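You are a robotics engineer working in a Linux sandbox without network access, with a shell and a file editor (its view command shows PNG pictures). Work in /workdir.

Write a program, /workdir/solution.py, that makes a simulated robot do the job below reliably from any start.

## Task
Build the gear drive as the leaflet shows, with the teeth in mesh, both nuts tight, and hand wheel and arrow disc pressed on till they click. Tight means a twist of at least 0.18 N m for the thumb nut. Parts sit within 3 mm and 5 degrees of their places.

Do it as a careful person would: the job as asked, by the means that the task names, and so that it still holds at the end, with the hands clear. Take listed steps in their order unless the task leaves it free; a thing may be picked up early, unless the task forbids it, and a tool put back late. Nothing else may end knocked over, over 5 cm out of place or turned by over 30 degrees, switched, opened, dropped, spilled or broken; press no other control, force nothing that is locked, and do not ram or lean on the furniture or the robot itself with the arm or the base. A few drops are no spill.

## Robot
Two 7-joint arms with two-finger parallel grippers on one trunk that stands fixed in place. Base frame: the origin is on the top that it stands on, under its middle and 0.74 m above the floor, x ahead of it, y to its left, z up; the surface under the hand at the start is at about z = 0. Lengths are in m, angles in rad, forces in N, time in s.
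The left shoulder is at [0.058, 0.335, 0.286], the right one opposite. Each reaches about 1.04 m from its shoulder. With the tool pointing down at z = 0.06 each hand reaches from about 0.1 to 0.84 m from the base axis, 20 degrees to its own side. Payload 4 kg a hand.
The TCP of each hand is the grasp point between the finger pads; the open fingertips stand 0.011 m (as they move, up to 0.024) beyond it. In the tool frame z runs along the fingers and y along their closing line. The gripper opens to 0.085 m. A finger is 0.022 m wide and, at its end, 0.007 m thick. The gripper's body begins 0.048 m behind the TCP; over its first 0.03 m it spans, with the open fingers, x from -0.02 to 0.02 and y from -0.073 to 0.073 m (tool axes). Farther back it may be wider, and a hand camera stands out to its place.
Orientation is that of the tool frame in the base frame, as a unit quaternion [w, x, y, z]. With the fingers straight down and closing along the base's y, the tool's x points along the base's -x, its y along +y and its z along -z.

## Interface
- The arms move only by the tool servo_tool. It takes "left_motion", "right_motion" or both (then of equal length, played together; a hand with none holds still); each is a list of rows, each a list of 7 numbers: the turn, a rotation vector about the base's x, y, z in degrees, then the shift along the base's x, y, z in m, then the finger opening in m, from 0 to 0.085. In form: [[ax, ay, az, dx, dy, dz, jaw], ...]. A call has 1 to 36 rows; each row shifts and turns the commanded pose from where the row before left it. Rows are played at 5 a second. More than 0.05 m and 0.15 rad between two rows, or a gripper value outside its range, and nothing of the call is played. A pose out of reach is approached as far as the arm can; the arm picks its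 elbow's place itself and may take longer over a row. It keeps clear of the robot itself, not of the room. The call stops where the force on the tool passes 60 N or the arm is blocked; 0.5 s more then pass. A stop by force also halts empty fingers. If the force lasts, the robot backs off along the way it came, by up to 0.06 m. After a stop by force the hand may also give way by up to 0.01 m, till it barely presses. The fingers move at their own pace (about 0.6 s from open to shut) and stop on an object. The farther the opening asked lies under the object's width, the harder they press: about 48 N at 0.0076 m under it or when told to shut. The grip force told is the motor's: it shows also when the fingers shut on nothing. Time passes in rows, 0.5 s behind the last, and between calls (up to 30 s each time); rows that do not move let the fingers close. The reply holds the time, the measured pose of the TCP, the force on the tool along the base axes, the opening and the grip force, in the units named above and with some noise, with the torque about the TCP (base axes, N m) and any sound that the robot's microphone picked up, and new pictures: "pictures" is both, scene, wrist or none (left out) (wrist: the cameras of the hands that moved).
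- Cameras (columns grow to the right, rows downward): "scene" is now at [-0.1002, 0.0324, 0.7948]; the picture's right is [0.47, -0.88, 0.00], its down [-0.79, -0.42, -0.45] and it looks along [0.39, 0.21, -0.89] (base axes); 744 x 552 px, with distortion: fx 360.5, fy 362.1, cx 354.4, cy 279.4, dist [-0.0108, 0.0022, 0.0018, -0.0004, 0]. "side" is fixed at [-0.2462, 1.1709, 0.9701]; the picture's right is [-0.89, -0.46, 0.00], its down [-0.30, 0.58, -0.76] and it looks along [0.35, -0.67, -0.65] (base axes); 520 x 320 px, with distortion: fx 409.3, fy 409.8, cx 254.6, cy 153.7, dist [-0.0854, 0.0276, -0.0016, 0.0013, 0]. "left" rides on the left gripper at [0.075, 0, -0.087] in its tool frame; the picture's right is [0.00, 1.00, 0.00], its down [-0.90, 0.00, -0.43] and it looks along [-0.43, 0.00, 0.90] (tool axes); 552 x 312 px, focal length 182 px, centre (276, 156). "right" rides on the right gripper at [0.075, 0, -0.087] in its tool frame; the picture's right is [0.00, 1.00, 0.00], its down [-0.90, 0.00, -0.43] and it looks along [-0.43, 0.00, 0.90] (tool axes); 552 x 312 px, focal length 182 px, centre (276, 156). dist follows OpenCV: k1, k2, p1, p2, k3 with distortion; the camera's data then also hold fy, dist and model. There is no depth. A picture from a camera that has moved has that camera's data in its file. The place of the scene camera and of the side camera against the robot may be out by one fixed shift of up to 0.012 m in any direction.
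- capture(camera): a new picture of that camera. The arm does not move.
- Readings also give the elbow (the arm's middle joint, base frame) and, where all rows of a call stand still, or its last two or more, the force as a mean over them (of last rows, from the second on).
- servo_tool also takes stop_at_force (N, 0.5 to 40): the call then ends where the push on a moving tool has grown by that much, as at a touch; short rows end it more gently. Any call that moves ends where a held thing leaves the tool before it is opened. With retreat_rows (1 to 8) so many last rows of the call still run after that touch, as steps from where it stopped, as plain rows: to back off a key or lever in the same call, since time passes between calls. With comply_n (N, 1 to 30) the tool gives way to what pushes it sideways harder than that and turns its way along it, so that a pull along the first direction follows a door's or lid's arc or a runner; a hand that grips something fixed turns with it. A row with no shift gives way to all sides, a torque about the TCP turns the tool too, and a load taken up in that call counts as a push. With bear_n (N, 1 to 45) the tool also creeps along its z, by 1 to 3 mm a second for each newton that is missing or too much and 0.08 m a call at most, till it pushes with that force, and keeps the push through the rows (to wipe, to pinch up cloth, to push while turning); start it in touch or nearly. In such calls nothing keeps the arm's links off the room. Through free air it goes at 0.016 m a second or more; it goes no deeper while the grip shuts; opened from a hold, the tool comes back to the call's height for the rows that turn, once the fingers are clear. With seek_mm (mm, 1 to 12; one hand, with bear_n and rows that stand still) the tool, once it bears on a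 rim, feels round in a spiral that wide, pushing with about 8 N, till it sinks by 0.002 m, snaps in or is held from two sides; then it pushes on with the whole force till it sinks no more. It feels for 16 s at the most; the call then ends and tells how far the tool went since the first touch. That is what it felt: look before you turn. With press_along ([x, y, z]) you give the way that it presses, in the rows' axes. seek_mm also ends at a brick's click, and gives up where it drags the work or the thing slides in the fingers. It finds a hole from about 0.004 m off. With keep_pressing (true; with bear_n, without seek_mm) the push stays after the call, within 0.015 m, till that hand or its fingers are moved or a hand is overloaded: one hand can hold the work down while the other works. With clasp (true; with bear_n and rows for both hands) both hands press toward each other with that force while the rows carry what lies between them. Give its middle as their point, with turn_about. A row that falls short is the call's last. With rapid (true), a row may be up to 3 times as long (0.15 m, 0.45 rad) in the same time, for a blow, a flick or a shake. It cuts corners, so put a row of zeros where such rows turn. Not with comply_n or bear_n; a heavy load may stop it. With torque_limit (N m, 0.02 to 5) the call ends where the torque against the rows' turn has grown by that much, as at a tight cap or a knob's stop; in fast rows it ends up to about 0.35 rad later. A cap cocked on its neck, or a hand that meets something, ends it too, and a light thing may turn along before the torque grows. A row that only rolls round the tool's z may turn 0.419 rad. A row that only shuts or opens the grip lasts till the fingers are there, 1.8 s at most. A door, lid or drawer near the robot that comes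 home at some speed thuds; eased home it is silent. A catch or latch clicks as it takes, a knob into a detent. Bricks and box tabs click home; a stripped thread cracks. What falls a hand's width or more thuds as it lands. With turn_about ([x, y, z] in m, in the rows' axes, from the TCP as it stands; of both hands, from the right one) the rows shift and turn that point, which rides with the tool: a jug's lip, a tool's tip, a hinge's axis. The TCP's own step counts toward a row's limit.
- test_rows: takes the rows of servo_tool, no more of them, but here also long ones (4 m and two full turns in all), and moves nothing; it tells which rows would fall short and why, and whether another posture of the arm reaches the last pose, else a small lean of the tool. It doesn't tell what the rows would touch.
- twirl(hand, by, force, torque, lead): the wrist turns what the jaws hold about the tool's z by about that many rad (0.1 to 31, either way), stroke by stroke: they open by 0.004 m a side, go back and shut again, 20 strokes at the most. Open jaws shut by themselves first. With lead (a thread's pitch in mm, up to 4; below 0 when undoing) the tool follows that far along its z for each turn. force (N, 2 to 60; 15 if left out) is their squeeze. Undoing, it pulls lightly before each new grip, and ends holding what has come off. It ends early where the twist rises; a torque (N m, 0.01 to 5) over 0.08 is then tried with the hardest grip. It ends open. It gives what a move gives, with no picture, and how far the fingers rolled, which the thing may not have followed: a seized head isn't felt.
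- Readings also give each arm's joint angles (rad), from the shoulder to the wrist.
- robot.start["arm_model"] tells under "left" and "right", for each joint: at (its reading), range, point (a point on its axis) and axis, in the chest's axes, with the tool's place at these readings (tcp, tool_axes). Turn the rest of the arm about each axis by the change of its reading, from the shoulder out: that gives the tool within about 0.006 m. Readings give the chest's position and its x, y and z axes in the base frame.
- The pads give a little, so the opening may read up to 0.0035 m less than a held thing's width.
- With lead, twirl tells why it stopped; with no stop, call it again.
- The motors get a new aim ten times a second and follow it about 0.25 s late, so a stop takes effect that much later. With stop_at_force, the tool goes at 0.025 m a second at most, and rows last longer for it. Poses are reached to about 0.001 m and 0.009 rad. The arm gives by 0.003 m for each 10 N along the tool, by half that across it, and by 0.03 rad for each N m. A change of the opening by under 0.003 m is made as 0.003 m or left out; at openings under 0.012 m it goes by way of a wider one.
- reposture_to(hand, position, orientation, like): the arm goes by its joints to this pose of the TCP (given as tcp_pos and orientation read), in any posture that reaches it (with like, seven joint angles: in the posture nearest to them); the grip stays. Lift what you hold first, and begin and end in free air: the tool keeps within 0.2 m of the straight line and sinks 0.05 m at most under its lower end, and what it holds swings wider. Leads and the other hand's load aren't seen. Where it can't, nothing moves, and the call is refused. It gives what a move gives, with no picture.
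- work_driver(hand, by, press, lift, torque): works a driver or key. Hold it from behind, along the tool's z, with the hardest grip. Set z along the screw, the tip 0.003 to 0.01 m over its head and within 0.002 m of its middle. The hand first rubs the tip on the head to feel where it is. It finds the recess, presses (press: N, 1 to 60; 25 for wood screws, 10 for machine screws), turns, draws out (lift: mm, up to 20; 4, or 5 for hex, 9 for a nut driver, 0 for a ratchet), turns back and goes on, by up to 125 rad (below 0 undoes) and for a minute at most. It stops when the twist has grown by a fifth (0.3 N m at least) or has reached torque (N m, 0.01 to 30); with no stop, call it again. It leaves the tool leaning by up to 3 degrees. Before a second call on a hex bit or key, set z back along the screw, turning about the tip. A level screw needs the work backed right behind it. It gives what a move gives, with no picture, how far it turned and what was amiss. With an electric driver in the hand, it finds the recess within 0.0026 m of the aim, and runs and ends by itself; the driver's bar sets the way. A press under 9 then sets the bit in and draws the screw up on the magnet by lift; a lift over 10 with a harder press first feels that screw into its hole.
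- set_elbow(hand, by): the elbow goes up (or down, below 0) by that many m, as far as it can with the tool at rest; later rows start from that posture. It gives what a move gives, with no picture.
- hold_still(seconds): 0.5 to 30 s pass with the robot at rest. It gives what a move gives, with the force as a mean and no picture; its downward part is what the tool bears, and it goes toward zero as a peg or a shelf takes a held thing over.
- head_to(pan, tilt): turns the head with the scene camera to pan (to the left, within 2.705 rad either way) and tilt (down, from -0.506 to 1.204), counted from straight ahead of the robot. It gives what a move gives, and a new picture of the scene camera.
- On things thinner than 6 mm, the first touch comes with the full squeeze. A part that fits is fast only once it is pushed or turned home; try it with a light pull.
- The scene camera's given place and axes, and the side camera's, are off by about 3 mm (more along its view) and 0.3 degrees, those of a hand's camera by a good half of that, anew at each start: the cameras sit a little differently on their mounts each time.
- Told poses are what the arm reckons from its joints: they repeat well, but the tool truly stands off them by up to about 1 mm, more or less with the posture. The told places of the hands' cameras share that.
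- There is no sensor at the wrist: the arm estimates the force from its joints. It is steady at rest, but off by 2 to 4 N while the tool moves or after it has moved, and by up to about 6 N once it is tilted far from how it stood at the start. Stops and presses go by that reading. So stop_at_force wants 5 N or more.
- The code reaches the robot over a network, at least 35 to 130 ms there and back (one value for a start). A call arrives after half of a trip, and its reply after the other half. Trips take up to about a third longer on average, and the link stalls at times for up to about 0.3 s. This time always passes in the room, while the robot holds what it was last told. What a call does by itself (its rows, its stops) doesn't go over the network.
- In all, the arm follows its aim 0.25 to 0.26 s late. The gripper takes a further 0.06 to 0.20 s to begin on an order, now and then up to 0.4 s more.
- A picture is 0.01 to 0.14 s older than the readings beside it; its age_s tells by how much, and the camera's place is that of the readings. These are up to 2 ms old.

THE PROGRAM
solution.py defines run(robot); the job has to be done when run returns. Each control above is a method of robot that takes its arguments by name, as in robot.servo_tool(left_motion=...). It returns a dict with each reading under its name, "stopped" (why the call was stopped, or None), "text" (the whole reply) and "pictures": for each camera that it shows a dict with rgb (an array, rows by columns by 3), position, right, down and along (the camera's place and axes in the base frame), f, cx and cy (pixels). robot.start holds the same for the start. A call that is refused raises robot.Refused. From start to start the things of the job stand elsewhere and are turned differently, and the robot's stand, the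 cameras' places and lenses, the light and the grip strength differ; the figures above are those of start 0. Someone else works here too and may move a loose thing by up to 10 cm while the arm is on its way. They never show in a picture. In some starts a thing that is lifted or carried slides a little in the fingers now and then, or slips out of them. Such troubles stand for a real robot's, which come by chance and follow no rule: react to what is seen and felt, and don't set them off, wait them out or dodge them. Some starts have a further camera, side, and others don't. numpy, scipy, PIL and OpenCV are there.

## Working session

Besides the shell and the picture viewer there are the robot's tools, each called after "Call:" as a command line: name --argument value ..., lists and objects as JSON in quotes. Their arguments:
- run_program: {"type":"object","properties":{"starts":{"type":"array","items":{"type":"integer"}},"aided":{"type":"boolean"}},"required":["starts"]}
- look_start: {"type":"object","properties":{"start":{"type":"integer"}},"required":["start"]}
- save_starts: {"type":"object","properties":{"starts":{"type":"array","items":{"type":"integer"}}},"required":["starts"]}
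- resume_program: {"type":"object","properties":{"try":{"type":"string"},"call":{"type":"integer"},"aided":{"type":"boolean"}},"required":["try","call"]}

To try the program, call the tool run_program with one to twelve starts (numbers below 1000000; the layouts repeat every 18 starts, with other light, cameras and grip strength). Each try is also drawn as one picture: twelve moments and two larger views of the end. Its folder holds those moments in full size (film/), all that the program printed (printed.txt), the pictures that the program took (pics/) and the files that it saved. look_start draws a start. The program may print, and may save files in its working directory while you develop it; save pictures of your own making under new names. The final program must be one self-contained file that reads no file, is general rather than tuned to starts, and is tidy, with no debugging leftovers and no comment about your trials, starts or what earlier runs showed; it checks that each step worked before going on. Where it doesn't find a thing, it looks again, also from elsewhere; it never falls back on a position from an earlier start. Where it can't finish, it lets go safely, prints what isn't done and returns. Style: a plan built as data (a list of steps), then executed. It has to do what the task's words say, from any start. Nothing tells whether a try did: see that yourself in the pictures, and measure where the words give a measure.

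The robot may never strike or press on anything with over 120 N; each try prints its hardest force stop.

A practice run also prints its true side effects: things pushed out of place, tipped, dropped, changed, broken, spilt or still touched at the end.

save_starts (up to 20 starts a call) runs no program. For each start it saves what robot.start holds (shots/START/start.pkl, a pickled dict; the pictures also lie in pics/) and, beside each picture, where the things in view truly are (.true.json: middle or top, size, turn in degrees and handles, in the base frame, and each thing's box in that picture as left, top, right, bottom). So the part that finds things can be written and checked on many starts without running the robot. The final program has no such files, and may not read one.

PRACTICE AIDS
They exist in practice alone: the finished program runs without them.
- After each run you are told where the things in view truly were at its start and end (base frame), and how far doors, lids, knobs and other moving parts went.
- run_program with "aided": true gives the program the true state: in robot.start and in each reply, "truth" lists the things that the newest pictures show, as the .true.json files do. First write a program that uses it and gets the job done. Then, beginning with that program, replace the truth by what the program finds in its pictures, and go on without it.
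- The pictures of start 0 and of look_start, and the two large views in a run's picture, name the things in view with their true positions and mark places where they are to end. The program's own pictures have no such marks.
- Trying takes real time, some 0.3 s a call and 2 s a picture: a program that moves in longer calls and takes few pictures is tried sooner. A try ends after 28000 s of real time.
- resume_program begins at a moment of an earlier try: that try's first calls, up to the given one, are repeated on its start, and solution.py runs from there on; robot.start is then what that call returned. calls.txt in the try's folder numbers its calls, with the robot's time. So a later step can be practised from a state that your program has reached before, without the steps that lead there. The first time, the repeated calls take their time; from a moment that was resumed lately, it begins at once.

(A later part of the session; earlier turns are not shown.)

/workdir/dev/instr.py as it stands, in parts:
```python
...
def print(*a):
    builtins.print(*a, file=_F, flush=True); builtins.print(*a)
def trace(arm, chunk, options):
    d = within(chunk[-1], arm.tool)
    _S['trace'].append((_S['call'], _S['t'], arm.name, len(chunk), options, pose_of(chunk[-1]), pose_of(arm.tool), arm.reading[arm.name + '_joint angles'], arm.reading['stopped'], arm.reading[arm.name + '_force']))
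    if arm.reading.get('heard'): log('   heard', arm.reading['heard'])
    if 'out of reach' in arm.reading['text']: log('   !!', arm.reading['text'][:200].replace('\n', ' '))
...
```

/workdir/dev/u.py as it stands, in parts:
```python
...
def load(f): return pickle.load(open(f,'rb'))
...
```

```bash
cd /workdir && cat dev/src/30_vision.py
```

```text
# ---------------------------------------------------------------- seeing

# Hues as log(red / green) and log(blue / green), both counted from those of the wooden top.
# Some colours have a second, paler hue that they take on in bright light.
HUES = {"wood": [(0.03, -0.04)], "grey": [(-0.2, 0.27)], "tray": [(-0.49, 0.29)], "cloth": [(-0.95, 0.32)],
        "blue": [(-0.71, 0.84)], "green": [(-0.95, -0.3), (-0.6, -0.05)], "red": [(0.85, 0.16), (0.5, 0.15)],
        "yellow": [(0, -1.1), (-0.15, -0.35)], "orange": [(0.45, -0.6), (0.17, -0.3)]}
PASSES_FOR = {"orange": ["wood", "yellow"], "white": ["light"], "black": ["dark"]}    # under glare


def wood_tone(tones):
    """The tone of the wooden top: the warmest one that fills a good part of the picture."""
    warmth = np.where((tones[:, 0] > 0.05) & (tones[:, 2] > 4), tones[:, 0] - tones[:, 1], 0)
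    levels = np.arange(1.2, 0.2, -0.02)
    shares = np.array([np.mean(np.abs(warmth - level) < 0.04) for level in levels])
    level = levels[np.argmax(shares >= min(0.07, shares.max()))]
    return np.median(tones[np.abs(warmth - level) <= max(0.1, np.abs(warmth - level).min())], 0)


def classify(rgb):
    """The log brightness of each pixel, and for each colour the pixels that show it."""
    light = np.log(rgb + 10)
    tone = np.dstack([light[..., 0] - light[..., 1], light[..., 2] - light[..., 1], light.mean(2)])
    tone -= wood_tone(tone[::3, ::3].reshape(-1, 3))
    nearest = np.argmin([np.min([length(tone[..., :2] - hue) for hue in hues], 0) for hues in HUES.values()], 0)
    colours = {name: nearest == index for index, name in enumerate(HUES)}
    ground = np.float32(colours["wood"] | colours["tray"])
    lit = cv2.blur(ground * (tone[..., 2] + 0.3 * colours["tray"]), (41, 41))
    shade = tone[..., 2] - lit / (cv2.blur(ground, (41, 41)) + 0.02)
    neutral = cv2.dilate(cv2.erode(np.uint8(colours["grey"]), np.ones((3, 3))), np.ones((7, 7))) > 0
    colours.update(white=(neutral & (shade > 0.15)) | (colours["grey"] & (shade > 0.05)),
                   black=neutral & (shade < -0.35 - 0.25 * colours["tray"]),
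                   grey=colours["grey"] & (shade < 0.3),
                   light=(colours["grey"] | colours["wood"]) & (shade > -0.05),
                   dark=(colours["grey"] | colours["wood"]) & (shade < -0.4))
    return tone[..., 2], colours


class Patch:
    """A square grid of cells, level, round a point."""

    def __init__(self, centre, reach, cell):
        self.centre, self.cell, self.half = np.array(centre[:2], float), cell, int(round(reach / cell))
        steps = np.arange(-self.half, self.half + 1) * cell
        self.xy = np.stack(np.meshgrid(steps, steps), -1) + self.centre

    def cells(self, points):
        return (points[..., :2] - self.centre) / self.cell + self.half

    def read(self, layer, points):
        cells = np.round(self.cells(points)).astype(int).clip(0, 2 * self.half)
        return layer[cells[..., 1], cells[..., 0]]

    def grow(self, mask, by):
        """The mask widened by a length, or narrowed if that is below 0."""
        if by < 0:
            return ~self.grow(~mask, -by)
        return self.distance(mask) <= by + 1e-6

    def distance(self, mask):
        return cv2.distanceTransform(np.uint8(~mask), cv2.DIST_L2, 5) * self.cell


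def paint(size, shape, place, project):
    """The mask that a part covers under a projection."""
    fine = np.zeros((5 * size[0], 5 * size[1]), np.uint8)
    for faces in shape.faces(place):
        for face in np.int32(np.round(5 * project(faces).clip(-2000, 4000))):
            cv2.fillPoly(fine, [face], 1)
    return fine[::5, ::5] > 0


def camera_frame(picture):
    camera = np.eye(4)
    camera[:3] = np.transpose([picture[key] for key in ("right", "down", "along", "position")])
    return camera


class View:
    """A picture with its camera, and the colour that each pixel shows."""

    def __init__(self, picture, correction=np.eye(4)):
        self.camera = camera_frame(picture) @ correction
        self.eye = self.camera[:3, 3]
        self.focal = np.array([picture["f"], picture.get("fy", picture["f"])])
        self.centre = np.array([picture["cx"], picture["cy"]]) - 0.5
        self.dist = picture.get("dist", np.zeros(5))
        self.rgb = cv2.GaussianBlur(np.float32(picture["rgb"]), (0, 0), 0.6)
        self.hidden = np.zeros(self.rgb.shape[:2], bool)
        self.light, self.colours = classify(self.rgb)

    def shows(self, *names):
        return np.any([self.colours[name] for name in names], 0) & ~self.hidden

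    def may_show(self, name):
        return self.shows(name, *PASSES_FOR.get(name, []))

    def field(self):
        """The middle of what the picture shows of the table, and how far round it to search."""
        return ((0.3, 0.0), 0.7) if self.eye[2] > 0.6 else (self.eye[:2], self.eye[2])

    def project(self, points):
        local = (points - self.eye) @ self.camera[:3, :3]
        x, y = np.moveaxis(local[..., :2] / np.maximum(local[..., 2:], 0.01), -1, 0).clip(-4, 4)
        k1, k2, p1, p2, k3 = self.dist
        r2 = x * x + y * y
        radial = 1 + r2 * (k1 + r2 * (k2 + r2 * k3))
        bent = [x * radial + 2 * p1 * x * y + p2 * (r2 + 2 * x * x),
                y * radial + 2 * p2 * x * y + p1 * (r2 + 2 * y * y)]
        return np.stack(bent, -1) * self.focal + self.centre

    def read(self, layer, points):
        """A layer of the picture at a table of points; 0 outside the picture."""
        return cv2.remap(np.float32(layer), np.float32(self.project(points)), None, cv2.INTER_LINEAR)

    def flatten(self, layer, patch, z):
        """A layer of the picture laid on the level plane at height z."""
        return self.read(layer, np.dstack([patch.xy, np.full(patch.xy.shape[:2], z)]))

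    def shadow(self, shape, place, patch, z):
        """What a part covers of the level plane at height z."""
        def onto_plane(points):
            rays = points - self.eye
            return patch.cells(self.eye + rays * (z - self.eye[2]) / rays[..., 2:])
        return paint(patch.xy.shape, shape, place, onto_plane)

    def covered(self, things):
        """The pixels that the gripper or any of the (shape, place) pairs hide, with a margin."""
        mask = self.hidden.copy()
        mask[[0, -1]] = mask[:, [0, -1]] = True
        for shape, place in things:
            mask |= paint(mask.shape, shape, place, self.project)
        return cv2.dilate(np.uint8(mask), np.ones((5, 5), np.uint8)) > 0

    def colour_share(self, shape, place):
        """How much of a part's silhouette shows a colour that may be its own."""
        body = paint(self.hidden.shape, shape, place, self.project) & ~self.hidden
        return self.may_show(shape.colour)[body].sum() / (body.sum() + 1)

    def nearest_edges(self, pixels, normals, reach):
        """How far along each normal the picture has an edge, in pixels, and how plain it is (0 to 1)."""
        steps = np.arange(-reach - 0.75, reach + 0.8, 0.25)
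        lines = np.float32(pixels[:, None] + steps[:, None] * normals[:, None])
        profile = cv2.remap(self.rgb, lines, None, cv2.INTER_CUBIC, borderMode=cv2.BORDER_REPLICATE)
        slope = length(profile[:, 4:] - profile[:, :-4])
        before, here, after, steps = slope[:, :-2], slope[:, 1:-1], slope[:, 2:], steps[3:-3]
        peaks = np.where((here >= before) & (here > after), here, 0)
        best = np.arange(len(pixels)), np.argmax(peaks * np.exp(-(steps / reach) ** 2), 1)
        bend = np.maximum(2 * here[best] - before[best] - after[best], 1e-6)
        offsets = steps[best[1]] + 0.125 * np.clip((after[best] - before[best]) / bend, -1, 1)
        return offsets, np.clip((peaks[best] - 3) / 20, 0, 1)


def align(shape, views, places, freedom, others=(), reaches=(4, 3, 2, 1.5)):
    """Finds the values at which the shape's edges lie on those of the pictures.

    `places(values)` gives its frame in each view, `freedom` the likely size of each value and
    `others` the things that may hide it. Returns the values and the share of the edges seen.
    """
    freedom = np.array(freedom, float)
    values, each = 0 * freedom, np.eye(len(freedom))
    open_pixels = [np.float32(~view.covered(others)) for view in views]
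    for reach in reaches:
        found = []
        tried = zip(*(places((values + change) * freedom) for change in [0, *(0.001 * each)]))
        for view, is_open, (place, *nudged) in zip(views, open_pixels, tried):
            points, ways = shape.edges(carry(np.linalg.inv(place), view.eye), view.focal[0])
            seen = view.read(is_open, carry(place, points)[None])[0] > 0.9
            if seen.sum() < 6:
                continue
            pixels = view.project(carry(place, points[seen]))
            along = view.project(carry(place, points[seen] + 1e-4 * ways[seen])) - pixels
            normals = unit(along)[:, ::-1] * [1, -1]
            rates = ((view.project(carry(np.array(nudged), points[seen])) - pixels) * normals).sum(2)
            found.append(np.column_stack([*(rates / 0.001), *view.nearest_edges(pixels, normals, reach)]))
        if not found:
            return 0 * freedom, 0.0
        found = np.vstack(found)
        rates, offsets, plain, step = found[:, :-2], found[:, -2], found[:, -1], 0 * values
        for tolerance in np.geomspace(reach / 2, 0.4, 5):
            weighted = rates.T * plain / (1 + ((offsets - rates @ step) / tolerance) ** 2)
            step = np.linalg.solve(weighted @ rates + each, weighted @ offsets - values)
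        values += step
    return values * freedom, float(np.mean(plain * np.exp(-((offsets - rates @ step) / 0.7) ** 2)))


def fit(shape, views, start, freedom, others=(), reaches=(4, 3, 2, 1.5)):
    """The shape's frame near `start`, and the share of its edges that the views show there."""
    def moved(values):
        return frame(*start[:3, 3]) @ nudge(values) @ frame(*-start[:3, 3]) @ start

    best, share = align(shape, views, lambda values: [moved(values)] * len(views), freedom, others, reaches)
    return moved(best), share


LEVEL = (5 * MM, 5 * MM, 0, 0, 0, 0.2)
ABOUT_LEVEL = (5 * MM, 5 * MM, 0.8 * MM, 0, 0, 0.2)
UPRIGHT = (5 * MM, 5 * MM, 5 * MM, 0, 0, 0.2)
ANYHOW = (5 * MM, 5 * MM, 5 * MM, 0.2, 0.2, 0.2)
LYING = (5 * MM, 5 * MM, 3 * MM, 0.03, 0.03, 0.2)
IN_HAND = (0.6 * MM, 0.6 * MM, 0.4 * MM, 0, 0, 0.1)
ON_AXIS = (0.4 * MM, 0.4 * MM, 2 * MM, 0, 0, 0.07)


def fit_any_spin(shape, views, start, freedom):
    """The best fit of a part whose turn about its own axis is not known."""
    step = 20 * DEG if shape.symmetry > np.pi else 4.5 * DEG
    starts = start @ frame(yaw=[0] if shape is BAR else np.arange(0, max(shape.symmetry, step), step))
    starts = starts[shape.lowest(starts) > shape.lowest(start) - MM]
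    return max((fit(shape, views, each, freedom) for each in starts), key=lambda result: result[1])


def attitude(shape, views, start, level):
    """The frame of a part that may have fallen over: upright, unless another way fits clearly better."""
    found = [(0, start)]
    for rest in shape.rests:
        for likeness, place in spot(views[0], shape, carry(start, [0, 0, shape.height / 2]), 0.015, level, rest)[:1]:
            pivot, upness = frame(*carry(place, [0, 0, shape.waist])), abs(rest[2, 2])
            turns = frame(yaw=[0] if upness > 0.99 else YAWS if upness > 0.5 else [0, np.pi])
            place, _ = max((fit_any_spin(shape, views, way, UPRIGHT) for way in pivot @ turns @ within(pivot, place)),
                           key=lambda result: result[1])
            place, share = fit(shape, views, place, LYING)
            log("   attitude", f"{lean_of(place) / DEG:.0f} likeness {likeness:.2f} share {share:.2f} low {shape.lowest(place) / MM:.1f}")  #DEV
            sunk = np.clip(level - MM - shape.lowest(place), 0, 3 * MM)
            found.append((share + 0.3 * likeness - 0.03 * has_fallen(place) - 0.04 * sunk / MM, place))
    return max(found, key=lambda result: result[0])[1]


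def resting_place(shape, views, start, level):
    """A loose part's frame: flat on the surface at `level`, unless the views show otherwise."""
    if has_fallen(start):
        return fit(shape, views, start, LYING)[0]
    middle = frame(z=shape.prisms[0].high / 2)
    centre, eye = (start @ middle)[:3, 3], views[0].eye
    centre = eye + (centre - eye) * (level + middle[2, 3] - eye[2]) / (centre[2] - eye[2])
    flat, flat_share = fit(shape, views, frame(*centre[:2], level, yaw_of(start)), ABOUT_LEVEL)
    tipped = [flat @ middle @ frame(yaw=yaw, pitch=20 * DEG) @ frame(yaw=-yaw) @ np.linalg.inv(middle)
              for yaw in YAWS[::4]]
    place, share = max((fit(shape, views, each, ANYHOW) for each in [start, flat, *tipped]), key=lambda r: r[1])
    log("   resting", f"level {level} flat {flat_share:.2f} free {share:.2f} lean {lean_of(place) / DEG:.1f}", (place - flat)[:3, 3] / MM)  #DEV
    differs = (lean_of(place) > 6 * DEG or abs(place[2, 3] - level) > 3 * MM) and place[2, 3] > -1.5 * MM
    return place if len(views) > 1 and differs and share > flat_share + 0.08 else flat


def label_contrast(view, bed):
    """How much redder the line by the word TURN shows than that by SLOW."""
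    lines = [[(side * x, -27.2, 10) for x in range(40, 81, 2)] for side in (-1, 1)]
    colours = np.log(view.read(view.rgb, carry(bed, np.array(lines) * MM)) + 10)
    turn, slow = (colours[..., 0] - colours[..., 2]).mean(1)
    return turn - slow


def find_leaflet(view):
    """The frame at the middle of the leaflet's foot, with x pointing behind it."""
    ground = view.shows("wood", "tray")
    printed = view.shows("white") & (cv2.blur(np.abs(cv2.Laplacian(view.light, -1)), (21, 21)) > 0.02)
    face = [(z * np.tan(LEAN), y, z) for z in (0.08, 0.14, 0.2) for y in np.linspace(-0.16, 0.16, 5)]

    def border(out):
        sides = [(z * np.tan(LEAN), side * (LEAFLET[1] + out), z) for side in (-1, 1) for z in np.linspace(0.01, 0.08, 5)]
        return sides + [(-out, y, 0) for y in np.linspace(-0.18, 0.18, 10)]

    def share(layer, points):
        found = view.read(cv2.blur(np.float32(layer), (5, 5)), carry(places, points).reshape(41 * 41, -1, 3))
        return found.reshape(len(places), -1).mean(1)

    best = np.array([0.45, 0, 0])
    for gap, spans in ((0.025, [0.3, 0.7, 1.2]), (0.008, [0.03, 0.04, 0.1])):
        x, y, yaw = choices = combinations(*np.linspace(best - spans, best + spans, 41).T)
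        places = frame(x, y, 0, yaw)
        index = np.argmax(share(ground, border(gap)) - share(ground, border(-gap)) + share(printed, face))
        best = choices[:, index]
    log("   leaflet", best[:2] / MM, best[2] / DEG)  #DEV
    return places[index]


def grain(picture):
    """The squared slope of a picture as complex numbers, so that rise and fall count alike."""
    smooth = np.atleast_3d(cv2.GaussianBlur(np.float32(picture), (0, 0), 0.7))
    return np.sum((np.gradient(smooth, axis=1) + 1j * np.gradient(smooth, axis=0)) ** 2, 2)


def spot(view, shape, centre, reach, z=TRAY / 2, rest=frame()):
    """Where a part seems to rest, within reach of a point: a list of (likeness, frame).

    The likeness is how much more the part's colour shows inside its outline than round it,
    or else how well the picture's edges follow that outline.
    """
    long = shape in (BAR, BED)
    plane, cell = z + shape.prisms[0].high, (3 if long else 1 + view.eye[2]) * MM
    near = Patch(centre, shape.radius + shape.height + 0.01, cell)
    patch = Patch(centre, reach + near.half * cell, cell)
    own, seen, ground, grey = (view.flatten(view.shows(*colours), patch, plane)
                               for colours in ([shape.colour], view.colours, ["wood", "tray"], ["grey"]))
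    akin, edges = view.flatten(view.may_show(shape.colour), patch, plane), grain(view.flatten(view.rgb, patch, plane))
    edges *= seen / (np.abs(edges) + 16)

    def share(layer, mask, whole=None):
        return cv2.filter2D(layer, -1, np.float32(mask) / (whole or mask.sum()), borderType=cv2.BORDER_CONSTANT)

    def likeness(yaw):
        body = view.shadow(shape, frame(*centre[:2], z, yaw) @ rest, near, plane)
        edge, ring = near.grow(body, 5 * MM) & ~body, near.grow(body, 11 * MM) & ~near.grow(body, 5 * MM)
        inside = share(own, body) / np.maximum(share(seen, body), 0.7)
        contrast = inside - share(own, ring) - 0.6 * np.maximum(share(own, edge) - 0.2, 0)
        if not long:
            outline = grain(body)
            match = sum(share(part(edges), part(outline), np.abs(outline).sum()) for part in (np.real, np.imag))
            contrast = np.maximum(contrast, match * np.minimum(0.8, share(akin, body)))
        return contrast * np.minimum(1, share(1.3 * ground + 0.6 * grey, ring))

    yaws = np.arange(0, np.pi, 2 * DEG) if long else YAWS if abs(rest[2, 2]) < 0.99 else [0.0]
    scores = np.array([likeness(yaw) for yaw in yaws])
    best, found = scores.max(0), []
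    while best.max() > 0.3:
        peak = np.unravel_index(best.argmax(), best.shape)
        if np.abs(patch.xy[peak] - patch.centre).max() <= reach + 3 * MM:
            yaw = yaws[scores[:, peak[0], peak[1]].argmax()]
            found.append((float(best[peak]), frame(*patch.xy[peak], z, yaw) @ rest))
        best[length(patch.xy - patch.xy[peak]) < 1.5 * shape.radius] = 0
    return found


def scan(view, shape, centre, reach, rests=(frame(),)):
    """Like spot, best first, but tile by tile, since a tall part's outline changes across a picture."""
    count = 1 if shape in (BAR, BED) else int(np.ceil(reach / (0.15 * view.eye[2])))
    steps = (2 * np.arange(count) + 1 - count) * reach / count
    levels = {BED: [0], BAR: [0, RIM]}.get(shape, [TRAY / 2])
    found = [hit for *shift, z, rest in itertools.product(steps, steps, levels, rests)
             for hit in spot(view, shape, np.add(centre[:2], shift), reach / count, z, rest)]
    return sorted(found, key=lambda hit: -hit[0])


def surroundings(view, shape, place):
    """What the fingers could meet round a part, as points: plain things, and specks that may be pegs.

    Also tells the height of the surface under it.
    """
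    patch = Patch(place[:2, 3], 0.085, MM)
    wood, tray, seen = (view.flatten(view.shows(*colours), patch, RIM) > 0.5
                        for colours in (["wood"], ["tray"], view.colours))
    wood |= view.flatten(view.shows("wood"), patch, 3 * MM) > 0.5
    seen = patch.grow(seen, -3 * MM)
    own = patch.grow(view.shadow(shape, place, patch, RIM), 2 * MM)
    things = patch.grow(patch.grow(seen & ~wood & ~tray & ~own, -1.5 * MM), 1.5 * MM)
    inside = np.zeros(tray.shape, np.uint8)
    core = cv2.findNonZero(np.uint8(patch.grow(tray, -3 * MM)))
    if core is not None:
        cv2.fillConvexPoly(inside, cv2.convexHull(core), 1)
    inside = patch.grow(inside > 0, 3 * MM) & ~patch.grow(patch.grow(wood, -2 * MM), 2 * MM)
    rim = inside & patch.grow(seen & ~inside, 5 * MM) & patch.grow(tray, 4 * MM)
    light = view.flatten(view.light, patch, TRAY)
    specks = np.abs(light - cv2.medianBlur(cv2.medianBlur(light, 5), 5)) > 0.07
    specks &= patch.grow(tray, -8 * MM) & ~own
    points = np.dstack([patch.xy, np.where(things, 0.03, RIM)])
    sparse = np.indices(tray.shape).sum(0) % 4 == 0
    beside = patch.grow(own, 5 * MM) & ~own
    level = place[2, 3] if shape is BAR else TRAY * (tray[beside].sum() > wood[beside].sum())
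    return points[(things | rim) & sparse], points[specks], level
```

```bash
cd /workdir && cat dev/tip.py dev/instr.py dev/sm.sh dev/tr.py dev/rv.py dev/ed.py dev/build.py; ls; ls tries 2>/dev/null | tail -20
```

```text
# ---- DEV: tips parts over, for practice
_ways = ways_to_take
def _tip(job, arm, step, tilts, z):
    patch = job.table.patch; room = patch.distance(~job.table.bare)
    spots = patch.xy[::5, ::5][(room[::5, ::5] > 0.05) & (length(patch.xy[::5, ::5] - job.bed[:2, 3]) < 0.4) & (patch.xy[::5, ::5, 0] > 0.1)]
    i, yaws, tilt = combinations(range(len(spots)), YAWS, tilts)
    pts = np.c_[spots[i.astype(int)], 0 * yaws + z]
    poses = poses_that_put(carry(arm.grip, [0, 0, step.part.waist]), pts, yaws, tilt)
    _, c, r = arm.postures(poses)
    low = c[..., 2] - r
    bad = ((patch.read(room, c) < r) & (low < 0.065)).sum(1) + 10 * (low.min(1) < 0.008)
    k = job.approach(arm, poses, 3 * bad - 40 * np.minimum(patch.read(room, pts), 0.09) + 2 * np.abs(tilt - tilts[0]) + 2 * length(pts - job.bed[:3, 3]))
    arm.load = None; arm.set_jaw(OPEN); arm.rise()
    return pts[k]
def _run(robot):
    global ways_to_take
    job = Job(robot); job.bed = next(job.leads(BED)); rng = np.random.default_rng(int(abs(robot.start['pictures']['scene']['f']) * 1000))
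    job.awkwardness = lambda *a: 0
    for step in [PLAN[i] for i in (14, 12, 8, 6, 5, 3, 2, 1, 0)]:
        job.begin_step(); log('==', step)
        want = (15 if step.part in (TALL, SHORT) else rng.choice([45, 45, 15])) * DEG
        def ways_to_take(part, place):
            p, c = _ways(part, place); return p, c + 8 * np.abs(p[:, 4] - want)
        try:
            job.free_hands(step)
            arm, view, place = job.find(step); job.take(arm, step, view, place)
            p = _tip(job, arm, step, np.array([-80, -70]) * DEG, {RED: 0.04, TALL: 0.02, SHORT: 0.02, NUT: 0.025}.get(step.part, 0.035))
            v = job.look_at(arm, [*p[:2], 0])
            T = [t for t in _S['truth'] if step.part.name in t['name']]
            if T:
                t = min(T, key=lambda t: length(t['centre'] - p)); p = [*t['centre'][:2], 0]
                job.look_at(arm, p); log('   tipped', t)
                job.look_at(arm, p, 0.19, 40 * DEG)
        except Setback as why: print(why)
    job.park()
    ways_to_take = _ways; del job.awkwardness; job.survey(); log('######## BUILD')
    begin = job.begin_step
    def begin_step(): begin(); job.upset = True
    job.begin_step = begin_step; steps = list(PLAN)
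    while steps and job.do(steps[0]): steps.pop(0)
    job.finish((steps or PLAN)[0]); print(len(steps), 'left')


# ---- DEV instrumentation
import pickle, traceback, time
np.set_printoptions(precision=1, suppress=True, linewidth=200)
_S = dict(t=0, truth=[], n=0, call=0, trace=[])
import builtins
_F = open('log.txt', 'w')
def log(*a): builtins.print(f"[{_S['t']:5.0f} c{_S['call']} p{_S['n']}]", *a, file=_F, flush=True)
def print(*a):
    builtins.print(*a, file=_F, flush=True); builtins.print(*a)
def trace(arm, chunk, options):
    d = within(chunk[-1], arm.tool)
    _S['trace'].append((_S['call'], _S['t'], arm.name, len(chunk), options, pose_of(chunk[-1]), pose_of(arm.tool), arm.reading[arm.name + '_joint angles'], arm.reading['stopped'], arm.reading[arm.name + '_force']))
    if arm.reading.get('heard'): log('   heard', arm.reading['heard'])
    if 'out of reach' in arm.reading['text']: log('   !!', arm.reading['text'][:200].replace('\n', ' '))
def keep(arm, picture, view):
    pickle.dump(dict(pic=picture, arm=arm.name, corr=arm.correction, tool=view.tool, width=arm.width, truth=_S['truth'], bed=arm.bed, load=arm.load and arm.load.name, grip=arm.grip,
                     who=[f.name for f in traceback.extract_stack()[-6:-2]]), open(f"v{_S['n']:03d}.pkl", 'wb'))
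def compare(part, place):
    T = [t for t in _S['truth'] if part.name in t['name']]
    if T:
        c = carry(place, [0, 0, part.height / 2]); t = min(T, key=lambda t: length(c - t['centre']))
        log('   vs truth', (c - t['centre']) / MM, f"spin {wrap(yaw_of(place) - t['yaw'] * DEG, part.symmetry or (TURN if part is BED else 1e-9)) / DEG:.1f} lean {lean_of(place) / DEG:.0f}/{t['tilt']} foot {t['foot_top_z'][0]}")
class _Robot:
    def __init__(s, r): s.r = r; s.start = r.start; s.Refused = r.Refused
    def __getattr__(s, k):
        def f(**kw):
            d = getattr(s.r, k)(**kw); _S['call'] += 1
            _S['t'] = d.get('time_s', _S['t'])
            if k == 'capture':
                _S['n'] += 1; _S['truth'] = d.get('truth', [])
                if kw['camera'] in ('scene', 'side'): pickle.dump(dict(pic=d['pictures'][kw['camera']], arm=None, truth=_S['truth'], who=['scene']), open(f"v{_S['n']:03d}.pkl", 'wb'))
            return d
        return f
_run = run
def run(robot):
    t0 = time.time(); c0 = time.process_time()
    try: _run(_Robot(robot))
    finally:
        pickle.dump(_S['trace'], open('trace.pkl', 'wb')); log(f'real {time.time() - t0:.0f} s, cpu {time.process_time() - c0:.0f} s')
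#!/bin/bash
# brief log
grep -v -E "vs truth|resting|again|bed check|grip |test_rows|hits" runs/$1/${LOG:-log.txt} | cut -c1-${2:-150} | awk '{k=$0; sub(/^\[[^]]*\] */,"",k); split(k,a," "); key=a[1] a[2]; if(a[1]=="stroke") key="stroke"; if(key==last && (a[1]=="no"||a[1]=="stroke")) {n++} else {if(n) print "      ... x" n; n=0; print}; last=key}'
import sys,pickle,glob,numpy as np
np.set_printoptions(precision=2, suppress=True, linewidth=200)
T=pickle.load(open(glob.glob(f'/workdir/runs/{sys.argv[1]}/trace.pkl')[0],'rb'))
a,b=int(sys.argv[2]),int(sys.argv[3]); m=int(sys.argv[4]) if len(sys.argv)>4 else 0
for c,t,arm,n,opt,aim,tool,q,st,F in T:
    if a<=c<=b and n>=m: print(c,int(t),arm[0],n,np.int32(tool[:3]*1000),np.int32(np.degrees(tool[3:])),'q',np.array(q),(st or '')[:40])
import sys,glob,pickle
sys.path.insert(0,'/workdir/dev')
from u import tile
exec(''.join(open(f).read() for f in sorted(glob.glob('/workdir/dev/src/*.py'))))
np.set_printoptions(precision=2, suppress=True, linewidth=200)
VERB=False
def log(*a):
    if VERB: print(*a)
def compare(*a): pass
PARTS={s.name:s for s in (BED,SHORT,TALL,RED,YELLOW,GREEN,BLUE,BAR,NUT,WHEEL,DISC)}
def rundir(run): return f'/workdir/runs/{run}'
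def rv(run,n):
    d=pickle.load(open(f'{rundir(run)}/v{n:03d}.pkl','rb'))
    v=View(d['pic'],d.get('corr',np.eye(4))); v.d=d; v.raw=d['pic']['rgb']
    if d['arm']:
        v.tool=d['tool']; m=np.zeros(v.hidden.shape,np.uint8)
        for b in gripper_blocks(d['width']): cv2.fillConvexPoly(m,cv2.convexHull(np.int32(v.project(carry(v.tool,b)).round())),1)
        v.hidden=m>0
    return v
def truth(v,part): return [frame(*t['centre'][:2],t['foot_top_z'][0],t['yaw']*DEG) for t in v.d['truth'] if part.name in t['name']]
def overlay(v,shape,place,size=300,others=(),pad=10):
    P,W=shape.edges(carry(np.linalg.inv(place),v.eye),v.focal[0]); P=carry(place,P); q=v.project(P)
    ok=v.read(~v.covered(others),P[None])[0]>0.9
    qq=q[ok] if ok.sum()>3 else q
    c=(qq.min(0)+qq.max(0))/2; r=(qq.max(0)-qq.min(0)).max()/2+pad; s=size/2/r
    im=cv2.warpAffine(np.uint8(255*(v.raw[...,::-1]/255)**0.7),np.array([[s,0,size/2-s*c[0]],[0,s,size/2-s*c[1]]]),(size,size),flags=cv2.INTER_CUBIC)
    for a in q[ok]: cv2.circle(im,tuple(np.int32(((a-c)*s+size/2)*16)),14,(255,0,255),-1,cv2.LINE_AA,4)
    return im
import re
def step_parts(run):
    """picture number -> part of the current step"""
    out={}; cur=None
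    for l in open(rundir(run)+'/log.txt'):
        m=re.match(r'\[ *\d+ c\d+ p(\d+)\] == \w+ the (.*) at',l)
        if m: out[int(m[1])+1]=PARTS[m[2]]
    res={}
    for n in range(1,len(glob.glob(rundir(run)+'/v*.pkl'))+1):
        cur=out.get(n,cur); res[n]=cur
    return res
def tagged(run,tag):
    return [int(re.match(r'\[ *\d+ c\d+ p(\d+)\]',l)[1]) for l in open(rundir(run)+'/log.txt') if re.match(r'\[[^]]*\] +'+tag,l)]
def truth_t(v,part): 
    T=[t for t in v.d['truth'] if part.name in t['name']]
    return min(T,key=lambda t:length(t['centre'][:2]-carry(v.tool,[0,0,0.04])[:2])) if T else None
def tframe(t): return frame(*t['centre'][:2],t['foot_top_z'][0],t['yaw']*DEG)
import glob
def sub(a,b):
    F=[f for f in glob.glob('/workdir/dev/src/*.py') if a in open(f).read()]
    assert len(F)==1,(a,F); s=open(F[0]).read(); assert s.count(a)==1,(a,s.count(a)); open(F[0],'w').write(s.replace(a,b))
def span(a,z,b):
    F=[f for f in glob.glob('/workdir/dev/src/*.py') if a in open(f).read()]
    assert len(F)==1,(a,F); s=open(F[0]).read(); i=s.index(a); j=s.index(z,i+1) if z else len(s); open(F[0],'w').write(s[:i]+b+s[j:])
import sys,glob
src=''.join(open(f).read() for f in sorted(glob.glob('/workdir/dev/src/*.py')))
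if 'final' in sys.argv: src=''.join(l for l in src.splitlines(True) if not l.rstrip().endswith('#DEV'))
else: src+=open('/workdir/dev/instr.py').read()+''.join(open(a).read() for a in sys.argv[1:])
open('/workdir/solution.py','w').write(src); compile(src,'solution.py','exec'); print(len(src.splitlines()),'lines')
dev
log.txt
pics
runs
shots
solution.py
start0
tab.py
tmp
```

```bash
cd /workdir && python dev/tr.py 021_start2 175 190; grep -n -E "c1(7[0-9]|8[0-9]|9[0-5]) " runs/021_start2/log.txt | cut -c1-200; echo; python dev/tr.py 021_start29 243 256;  grep -n -E "c2(4[0-9]|5[0-9]) " runs/021_start29/log.txt | cut -c1-200; sed -n 180,186p runs/021_start2/calls.txt | cut -c1-300
```

```text
176 307 l 12 [329 490  28] [90 45] q [ 0.14  0.87 -0.09  2.41  1.5   0.84 -0.2 ] 
177 309 l 1 [329 489  28] [90 45] q [ 0.14  0.87 -0.09  2.41  1.5   0.84 -0.21] 
179 311 l 6 [328 489 135] [90 45] q [ 0.09  0.5  -0.16  2.4   1.16  0.94  0.29] 
181 321 l 25 [193 696 296] [-110    0] q [-0.85  0.22  0.47  1.67 -0.11  1.28  0.12] 
183 328 l 28 [432 384  66] [-125  -62] q [ 1.46  1.46  1.13  2.45  0.66 -0.14 -2.52] stopped in row 27 (left hand): the force
184 329 l 4 [434 384 135] [-124  -62] q [ 1.47  1.22  1.26  2.48  0.74 -0.03 -2.38] 
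187 340 l 21 [259 175  59] [-179   44] q [ 0.26  0.85 -0.14  1.87 -0.18  1.17 -0.26] 
189 343 l 13 [258 174  24] [-179   45] q [ 0.26  0.94 -0.13  1.85 -0.18  1.1  -0.24] stopped in row 13 (left hand): the force
190 344 l 1 [258 174  24] [-179   44] q [ 0.26  0.94 -0.14  1.86 -0.18  1.1  -0.24] 
108:[  292 c170 p44]    near [(0.98, 328, 498, 2)]
109:[  292 c170 p44]    resting level 0.005 flat 0.92 free 0.92 lean 0.9 [-0.1 -0.1 -0.7]
110:[  292 c170 p44]    elbow left [0.494, 0.979, 1.658, 2.049, -1.002, 1.375, -1.307]
111:[  305 c174 p44]    at left [329.1 464.9  53.5] [90. 45.] cost 3.66 room 0.035
112:[  305 c175 p45]    again [-0.6 -1.6] share 0.74
113:[  305 c175 p45]    resting level 0.005 flat 0.69 free 0.70 lean 0.6 [ 0.1  0.1 -0. ]
114:[  305 c175 p45]    vs truth [-0.8 -1.2 -1.1] spin 0.0 lean 0/0 foot 0.005
115:[  309 c178 p46]    grip [10.9  0.  23.6] [10.8 -0.1 23.6] w 0.0536 share 0.61
116:[  311 c179 p46]    no route left [0.3 0.5 0.1 1.6 0.8] [ 0.2  0.4  0.   2.5 -1.2]
117:[  311 c179 p46]    no route left [0.3 0.5 0.1 1.6 0.8] [ 0.4  0.4  0.   4.1 -1.2]
118:[  311 c179 p46]    no route left [0.3 0.5 0.1 1.6 0.8] [ 0.2  0.2  0.   1.6 -1.2]
119:[  311 c179 p46]    no route left [0.3 0.5 0.1 1.6 0.8] [ 0.3  0.2  0.   1.9 -1.2]
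120:[  311 c179 p46]    no route left [0.3 0.5 0.1 1.6 0.8] [ 0.3  0.4  0.   4.4 -1.2]
121:[  311 c179 p46]    no route left [0.3 0.5 0.1 1.6 0.8] [ 0.3  0.4  0.   2.8 -1.4]
122:[  321 c181 p46]    no route left [ 0.2  0.7  0.3 -1.9 -0. ] [ 0.2  0.4  0.   2.5 -1.2]
124:[  328 c183 p46] == mount the red pinion at -60 mm
125:[  330 c184 p46]    elbow left [1.471, 1.223, 1.264, 2.477, 0.744, -0.026, -2.379]
126:[  340 c187 p46]    at left [259.  174.9  59.4] [180.3  45. ] cost 0.66 room 0.035

243 405 r 36 [129 255  60] [144  29] q [ 1.13  0.87 -0.12  1.53 -0.66  0.72 -1.32] 
244 406 r 1 [129 255  60] [144  29] q [ 1.13  0.87 -0.12  1.53 -0.66  0.72 -1.32] 
246 409 r 12 [114 266  29] [144  29] q [ 1.15  0.93 -0.13  1.52 -0.68  0.66 -1.31] 
247 410 r 1 [114 266  29] [144  29] q [ 1.15  0.93 -0.13  1.52 -0.68  0.66 -1.31] 
249 412 r 6 [114 266 134] [144  29] q [ 1.19  0.75 -0.07  1.48 -0.61  0.85 -1.46] 
251 420 r 31 [313 185  26] [-53 -68] q [-0.04  1.8  -1.38  1.52  0.57  0.68  1.43] stopped in row 31 (right hand): the forc
252 422 r 6 [312 185 135] [-53 -68] q [-0.04  1.59 -1.45  1.59  0.48  0.68  1.29] 
255 431 r 26 [ 80 125  66] [-179   29] q [ 1.58  0.85  0.61  1.72 -0.98  1.23 -0.47] 
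165:[  397 c240 p54]    at right [166.5 268.7 120. ] [  0. -25.] cost 1.62 room 0.035
166:[  397 c241 p55]    near [(0.83, 109, 270, 2)]
167:[  397 c241 p55]    resting level 0.0 flat 0.79 free 0.81 lean 0.8 [0.2 0.  3.4]
168:[  406 c244 p55]    at right [128.9 256.2  60.9] [144.  30.] cost 3.47 room 0.035
169:[  406 c245 p56]    again [ 1.2 -0.8] share 0.74
170:[  406 c245 p56]    resting level 0.0 flat 0.76 free 0.77 lean 0.5 [-0.   0.1 -0.2]
171:[  406 c245 p56]    vs truth [-1.2 -0.9 -0.9] spin -0.0 lean 0/0 foot 0.0
172:[  411 c248 p57]    grip [10.3  0.  29.9] [10.5  0.2 29.8] w 0.0179 share 0.68
173:[  413 c249 p57]    no route right [0.1 0.3 0.1 2.5 0.5] [ 0.3  0.2  0.   3.1 -1.4]
175:[  421 c251 p57] == mount the short spacer at +20 mm
176:[  422 c252 p57]    elbow right [-0.038, 1.595, -1.447, 1.59, 0.482, 0.684, 1.29]
177:[  432 c255 p57]    at right [ 80.8 125.2  66.1] [180.1  29.9] cost 0.23 room 0.035
180 315.5 s test_rows
181 321.1 s servo_tool
182 322.2 s test_rows
183 328.4 s servo_tool
184 329.7 s servo_tool
185 335.2 s set_elbow
186 335.3 s test_rows
```

```bash
cd /workdir && grep -v "^\[" runs/021_start2/log.txt | cut -c1-400; grep leaflet runs/021_start2/log.txt | head -3; grep " bed \[" runs/021_start2/log.txt | head; echo; grep -v "^\[" runs/021_start29/log.txt | cut -c1-400 | head -5; grep leaflet runs/021_start29/log.txt | head -3;  grep " bed \[" runs/021_start29/log.txt | head -2; ls runs/021_start2 | grep -v pkl; python - <<'E'
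import pickle
for r,c in (('021_start2',183),('021_start29',251)):
    for t in pickle.load(open(f'runs/{r}/trace.pkl','rb')):
        if t[0]==c: print(t)
E
```

```text
the left arm was stopped on its way (stopped in row 27 (left hand): the force on the tool passed its limit at 106 N (the readings are from after the stop); the commanded pose is now the measured one)
the left arm cannot get there
the tall spacer is not where it was
the left arm cannot get there
0 left
[    0 c0 p0]    leaflet [510. 264.] 2.0053522829578814
[   16 c8 p3]    leaflet [510. 264.] 1.7188733853924696
[  445 c245 p61]    leaflet [510. 264.] 2.0053522829578814
[   39 c12 p4]    bed [282.6 297.9  -3.3] -1.6148419609333176 0.6545898519709978 [np.float32(-0.016583446), np.float32(1.2069578)]
[  178 c102 p27]    bed [277.2 299.9  -1.8] -1.846163940389959 0.6699787876418543 [np.float32(1.427294), np.float32(-0.018515877)]

the left arm cannot get there
the right arm was stopped on its way (stopped in row 31 (right hand): the force on the tool passed its limit at 60 N (the readings are from after the stop); the commanded pose is now the measured one)
mount the green double gear at +20 mm: the green double gear is not where it was
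mount the blue gear at +60 mm: the blue gear is nowhere to be seen
mount the blue gear at +60 mm: the blue gear is nowhere to be seen
[    0 c0 p0]    leaflet [510.  78.] 0.0
[   22 c26 p3]    leaflet [510.  74.] -0.28647889756541184
[  476 c285 p66]    leaflet [510.  74.] -0.28647889756541184
[   40 c29 p4]    bed [276.1  45.2   1.5] -0.8544070283603082 0.31604154083382185 [np.float32(-0.01354113), np.float32(1.1962948)]
[   40 c29 p4]    bed [271.3  45.9   2.4] -0.4053027531482083 0.6456777677417553 [np.float32(-0.013601281), np.float32(1.4448801)]
calls.txt
film
film.png
log.txt
pics
printed.txt
solution.py
(183, 328.4, 'left', 28, {}, array([ 0.43726633,  0.38229511,  0.03482376, -2.19911486, -1.22173048]), array([ 0.4326    ,  0.3844    ,  0.0669    , -2.18985939, -1.09128027]), [1.456, 1.459, 1.131, 2.452, 0.658, -0.145, -2.522], 'stopped in row 27 (left hand): the force on the tool passed its limit at 106 N (the readings are from after the stop); the commanded pose is now the measured one', [-3.7, 3.2, -2.9])
(251, 420.6, 'right', 31, {}, array([ 0.3126256 ,  0.18226902,  0.02207409, -0.9424778 , -1.22173048]), array([ 0.3131    ,  0.1852    ,  0.0269    , -0.92954514, -1.19610073]), [-0.035, 1.798, -1.375, 1.517, 0.569, 0.675, 1.428], 'stopped in row 31 (right hand): the force on the tool passed its limit at 60 N (the readings are from after the stop); the commanded pose is now the measured one', [-0.5, 2.0, 0.5])
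```

```bash
cd /workdir && python - <<'E'
import json,glob
for s in (2,11):
    f=sorted(glob.glob(f'shots/{s}/pics/*scene.true.json'))[0]
    d=json.load(open(f))
    for t in (d if isinstance(d,list) else d.get('things',d)):
        print(s,{k:v for k,v in t.items() if k in('name','centre','size','yaw','top','middle')})
E
```

```text
2 {'name': 'gear drive bed', 'centre': [0.28, 0.299, 0.031], 'size': [0.26, 0.09, 0.061], 'yaw': -2.0}
2 {'name': 'red pinion', 'centre': [0.415, 0.58, 0.03], 'size': [0.034, 0.034, 0.049], 'yaw': -90.0}
2 {'name': 'yellow double gear', 'centre': [0.33, 0.5, 0.015], 'size': [0.054, 0.054, 0.019], 'yaw': -90.0}
2 {'name': 'green double gear', 'centre': [0.325, 0.582, 0.015], 'size': [0.054, 0.054, 0.019], 'yaw': -90.0}
2 {'name': 'blue gear', 'centre': [0.415, 0.502, 0.02], 'size': [0.054, 0.054, 0.029], 'yaw': -90.0}
2 {'name': 'short spacer', 'centre': [0.194, 0.482, 0.005], 'size': [0.018, 0.018, 0.01], 'yaw': 177.0}
2 {'name': 'short spacer', 'centre': [0.176, 0.552, 0.005], 'size': [0.018, 0.018, 0.01], 'yaw': -79.0}
2 {'name': 'tall spacer', 'centre': [0.081, 0.496, 0.01], 'size': [0.018, 0.018, 0.02], 'yaw': -170.0}
2 {'name': 'bridge bar', 'centre': [0.345, -0.046, 0.016], 'size': [0.246, 0.026, 0.006], 'yaw': 0.0}
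2 {'name': 'thumb nut', 'centre': [0.109, 0.054, 0.008], 'size': [0.026, 0.026, 0.015], 'yaw': 137.0}
2 {'name': 'thumb nut', 'centre': [0.248, 0.091, 0.014], 'size': [0.026, 0.026, 0.015], 'yaw': 163.0}
2 {'name': 'orange hand wheel', 'centre': [0.437, 0.059, 0.02], 'size': [0.048, 0.048, 0.03], 'yaw': -49.0}
2 {'name': 'black arrow disc', 'centre': [0.333, 0.045, 0.011], 'size': [0.042, 0.042, 0.012], 'yaw': -90.0}
2 {'name': 'gear tray', 'centre': [0.33, 0.54, 0.006], 'size': [0.17, 0.25, 0.012], 'yaw': -90.0}
2 {'name': 'fittings tray', 'centre': [0.345, 0.01, 0.007], 'size': [0.19, 0.28, 0.013], 'yaw': -90.0}
2 {'name': 'gear drive leaflet', 'centre': [0.602, 0.266, 0.133], 'size': [0.42, 0.193, 0.265], 'yaw': -89.0}
11 {'name': 'gear drive bed', 'centre': [0.271, 0.047, 0.031], 'size': [0.26, 0.09, 0.061], 'yaw': 0.0}
11 {'name': 'red pinion', 'centre': [0.415, 0.38, 0.03], 'size': [0.034, 0.034, 0.049], 'yaw': -90.0}
11 {'name': 'yellow double gear', 'centre': [0.33, 0.3, 0.015], 'size': [0.054, 0.054, 0.019], 'yaw': -90.0}
11 {'name': 'green double gear', 'centre': [0.325, 0.382, 0.015], 'size': [0.054, 0.054, 0.019], 'yaw': -90.0}
11 {'name': 'blue gear', 'centre': [0.415, 0.302, 0.02], 'size': [0.054, 0.054, 0.029], 'yaw': -90.0}
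11 {'name': 'short spacer', 'centre': [0.232, 0.316, 0.01], 'size': [0.018, 0.018, 0.01], 'yaw': -9.0}
11 {'name': 'short spacer', 'centre': [0.172, 0.38, 0.005], 'size': [0.018, 0.018, 0.01], 'yaw': -118.0}
11 {'name': 'tall spacer', 'centre': [0.111, 0.271, 0.01], 'size': [0.018, 0.018, 0.02], 'yaw': -83.0}
11 {'name': 'bridge bar', 'centre': [0.345, -0.246, 0.016], 'size': [0.246, 0.026, 0.006], 'yaw': 0.0}
11 {'name': 'thumb nut', 'centre': [0.131, -0.152, 0.008], 'size': [0.026, 0.026, 0.015], 'yaw': -109.0}
11 {'name': 'thumb nut', 'centre': [0.085, -0.207, 0.008], 'size': [0.026, 0.026, 0.015], 'yaw': -52.0}
11 {'name': 'orange hand wheel', 'centre': [0.425, -0.155, 0.02], 'size': [0.048, 0.048, 0.03], 'yaw': -90.0}
11 {'name': 'black arrow disc', 'centre': [0.302, -0.151, 0.011], 'size': [0.042, 0.042, 0.012], 'yaw': -82.0}
11 {'name': 'gear drive leaflet', 'centre': [0.595, 0.08, 0.133], 'size': [0.42, 0.193, 0.265], 'yaw': -90.0}
11 {'name': 'gear tray', 'centre': [0.33, 0.34, 0.006], 'size': [0.17, 0.25, 0.012], 'yaw': -90.0}
11 {'name': 'teal t-shirt', 'centre': [0.292, 0.638, 0.044]}
```

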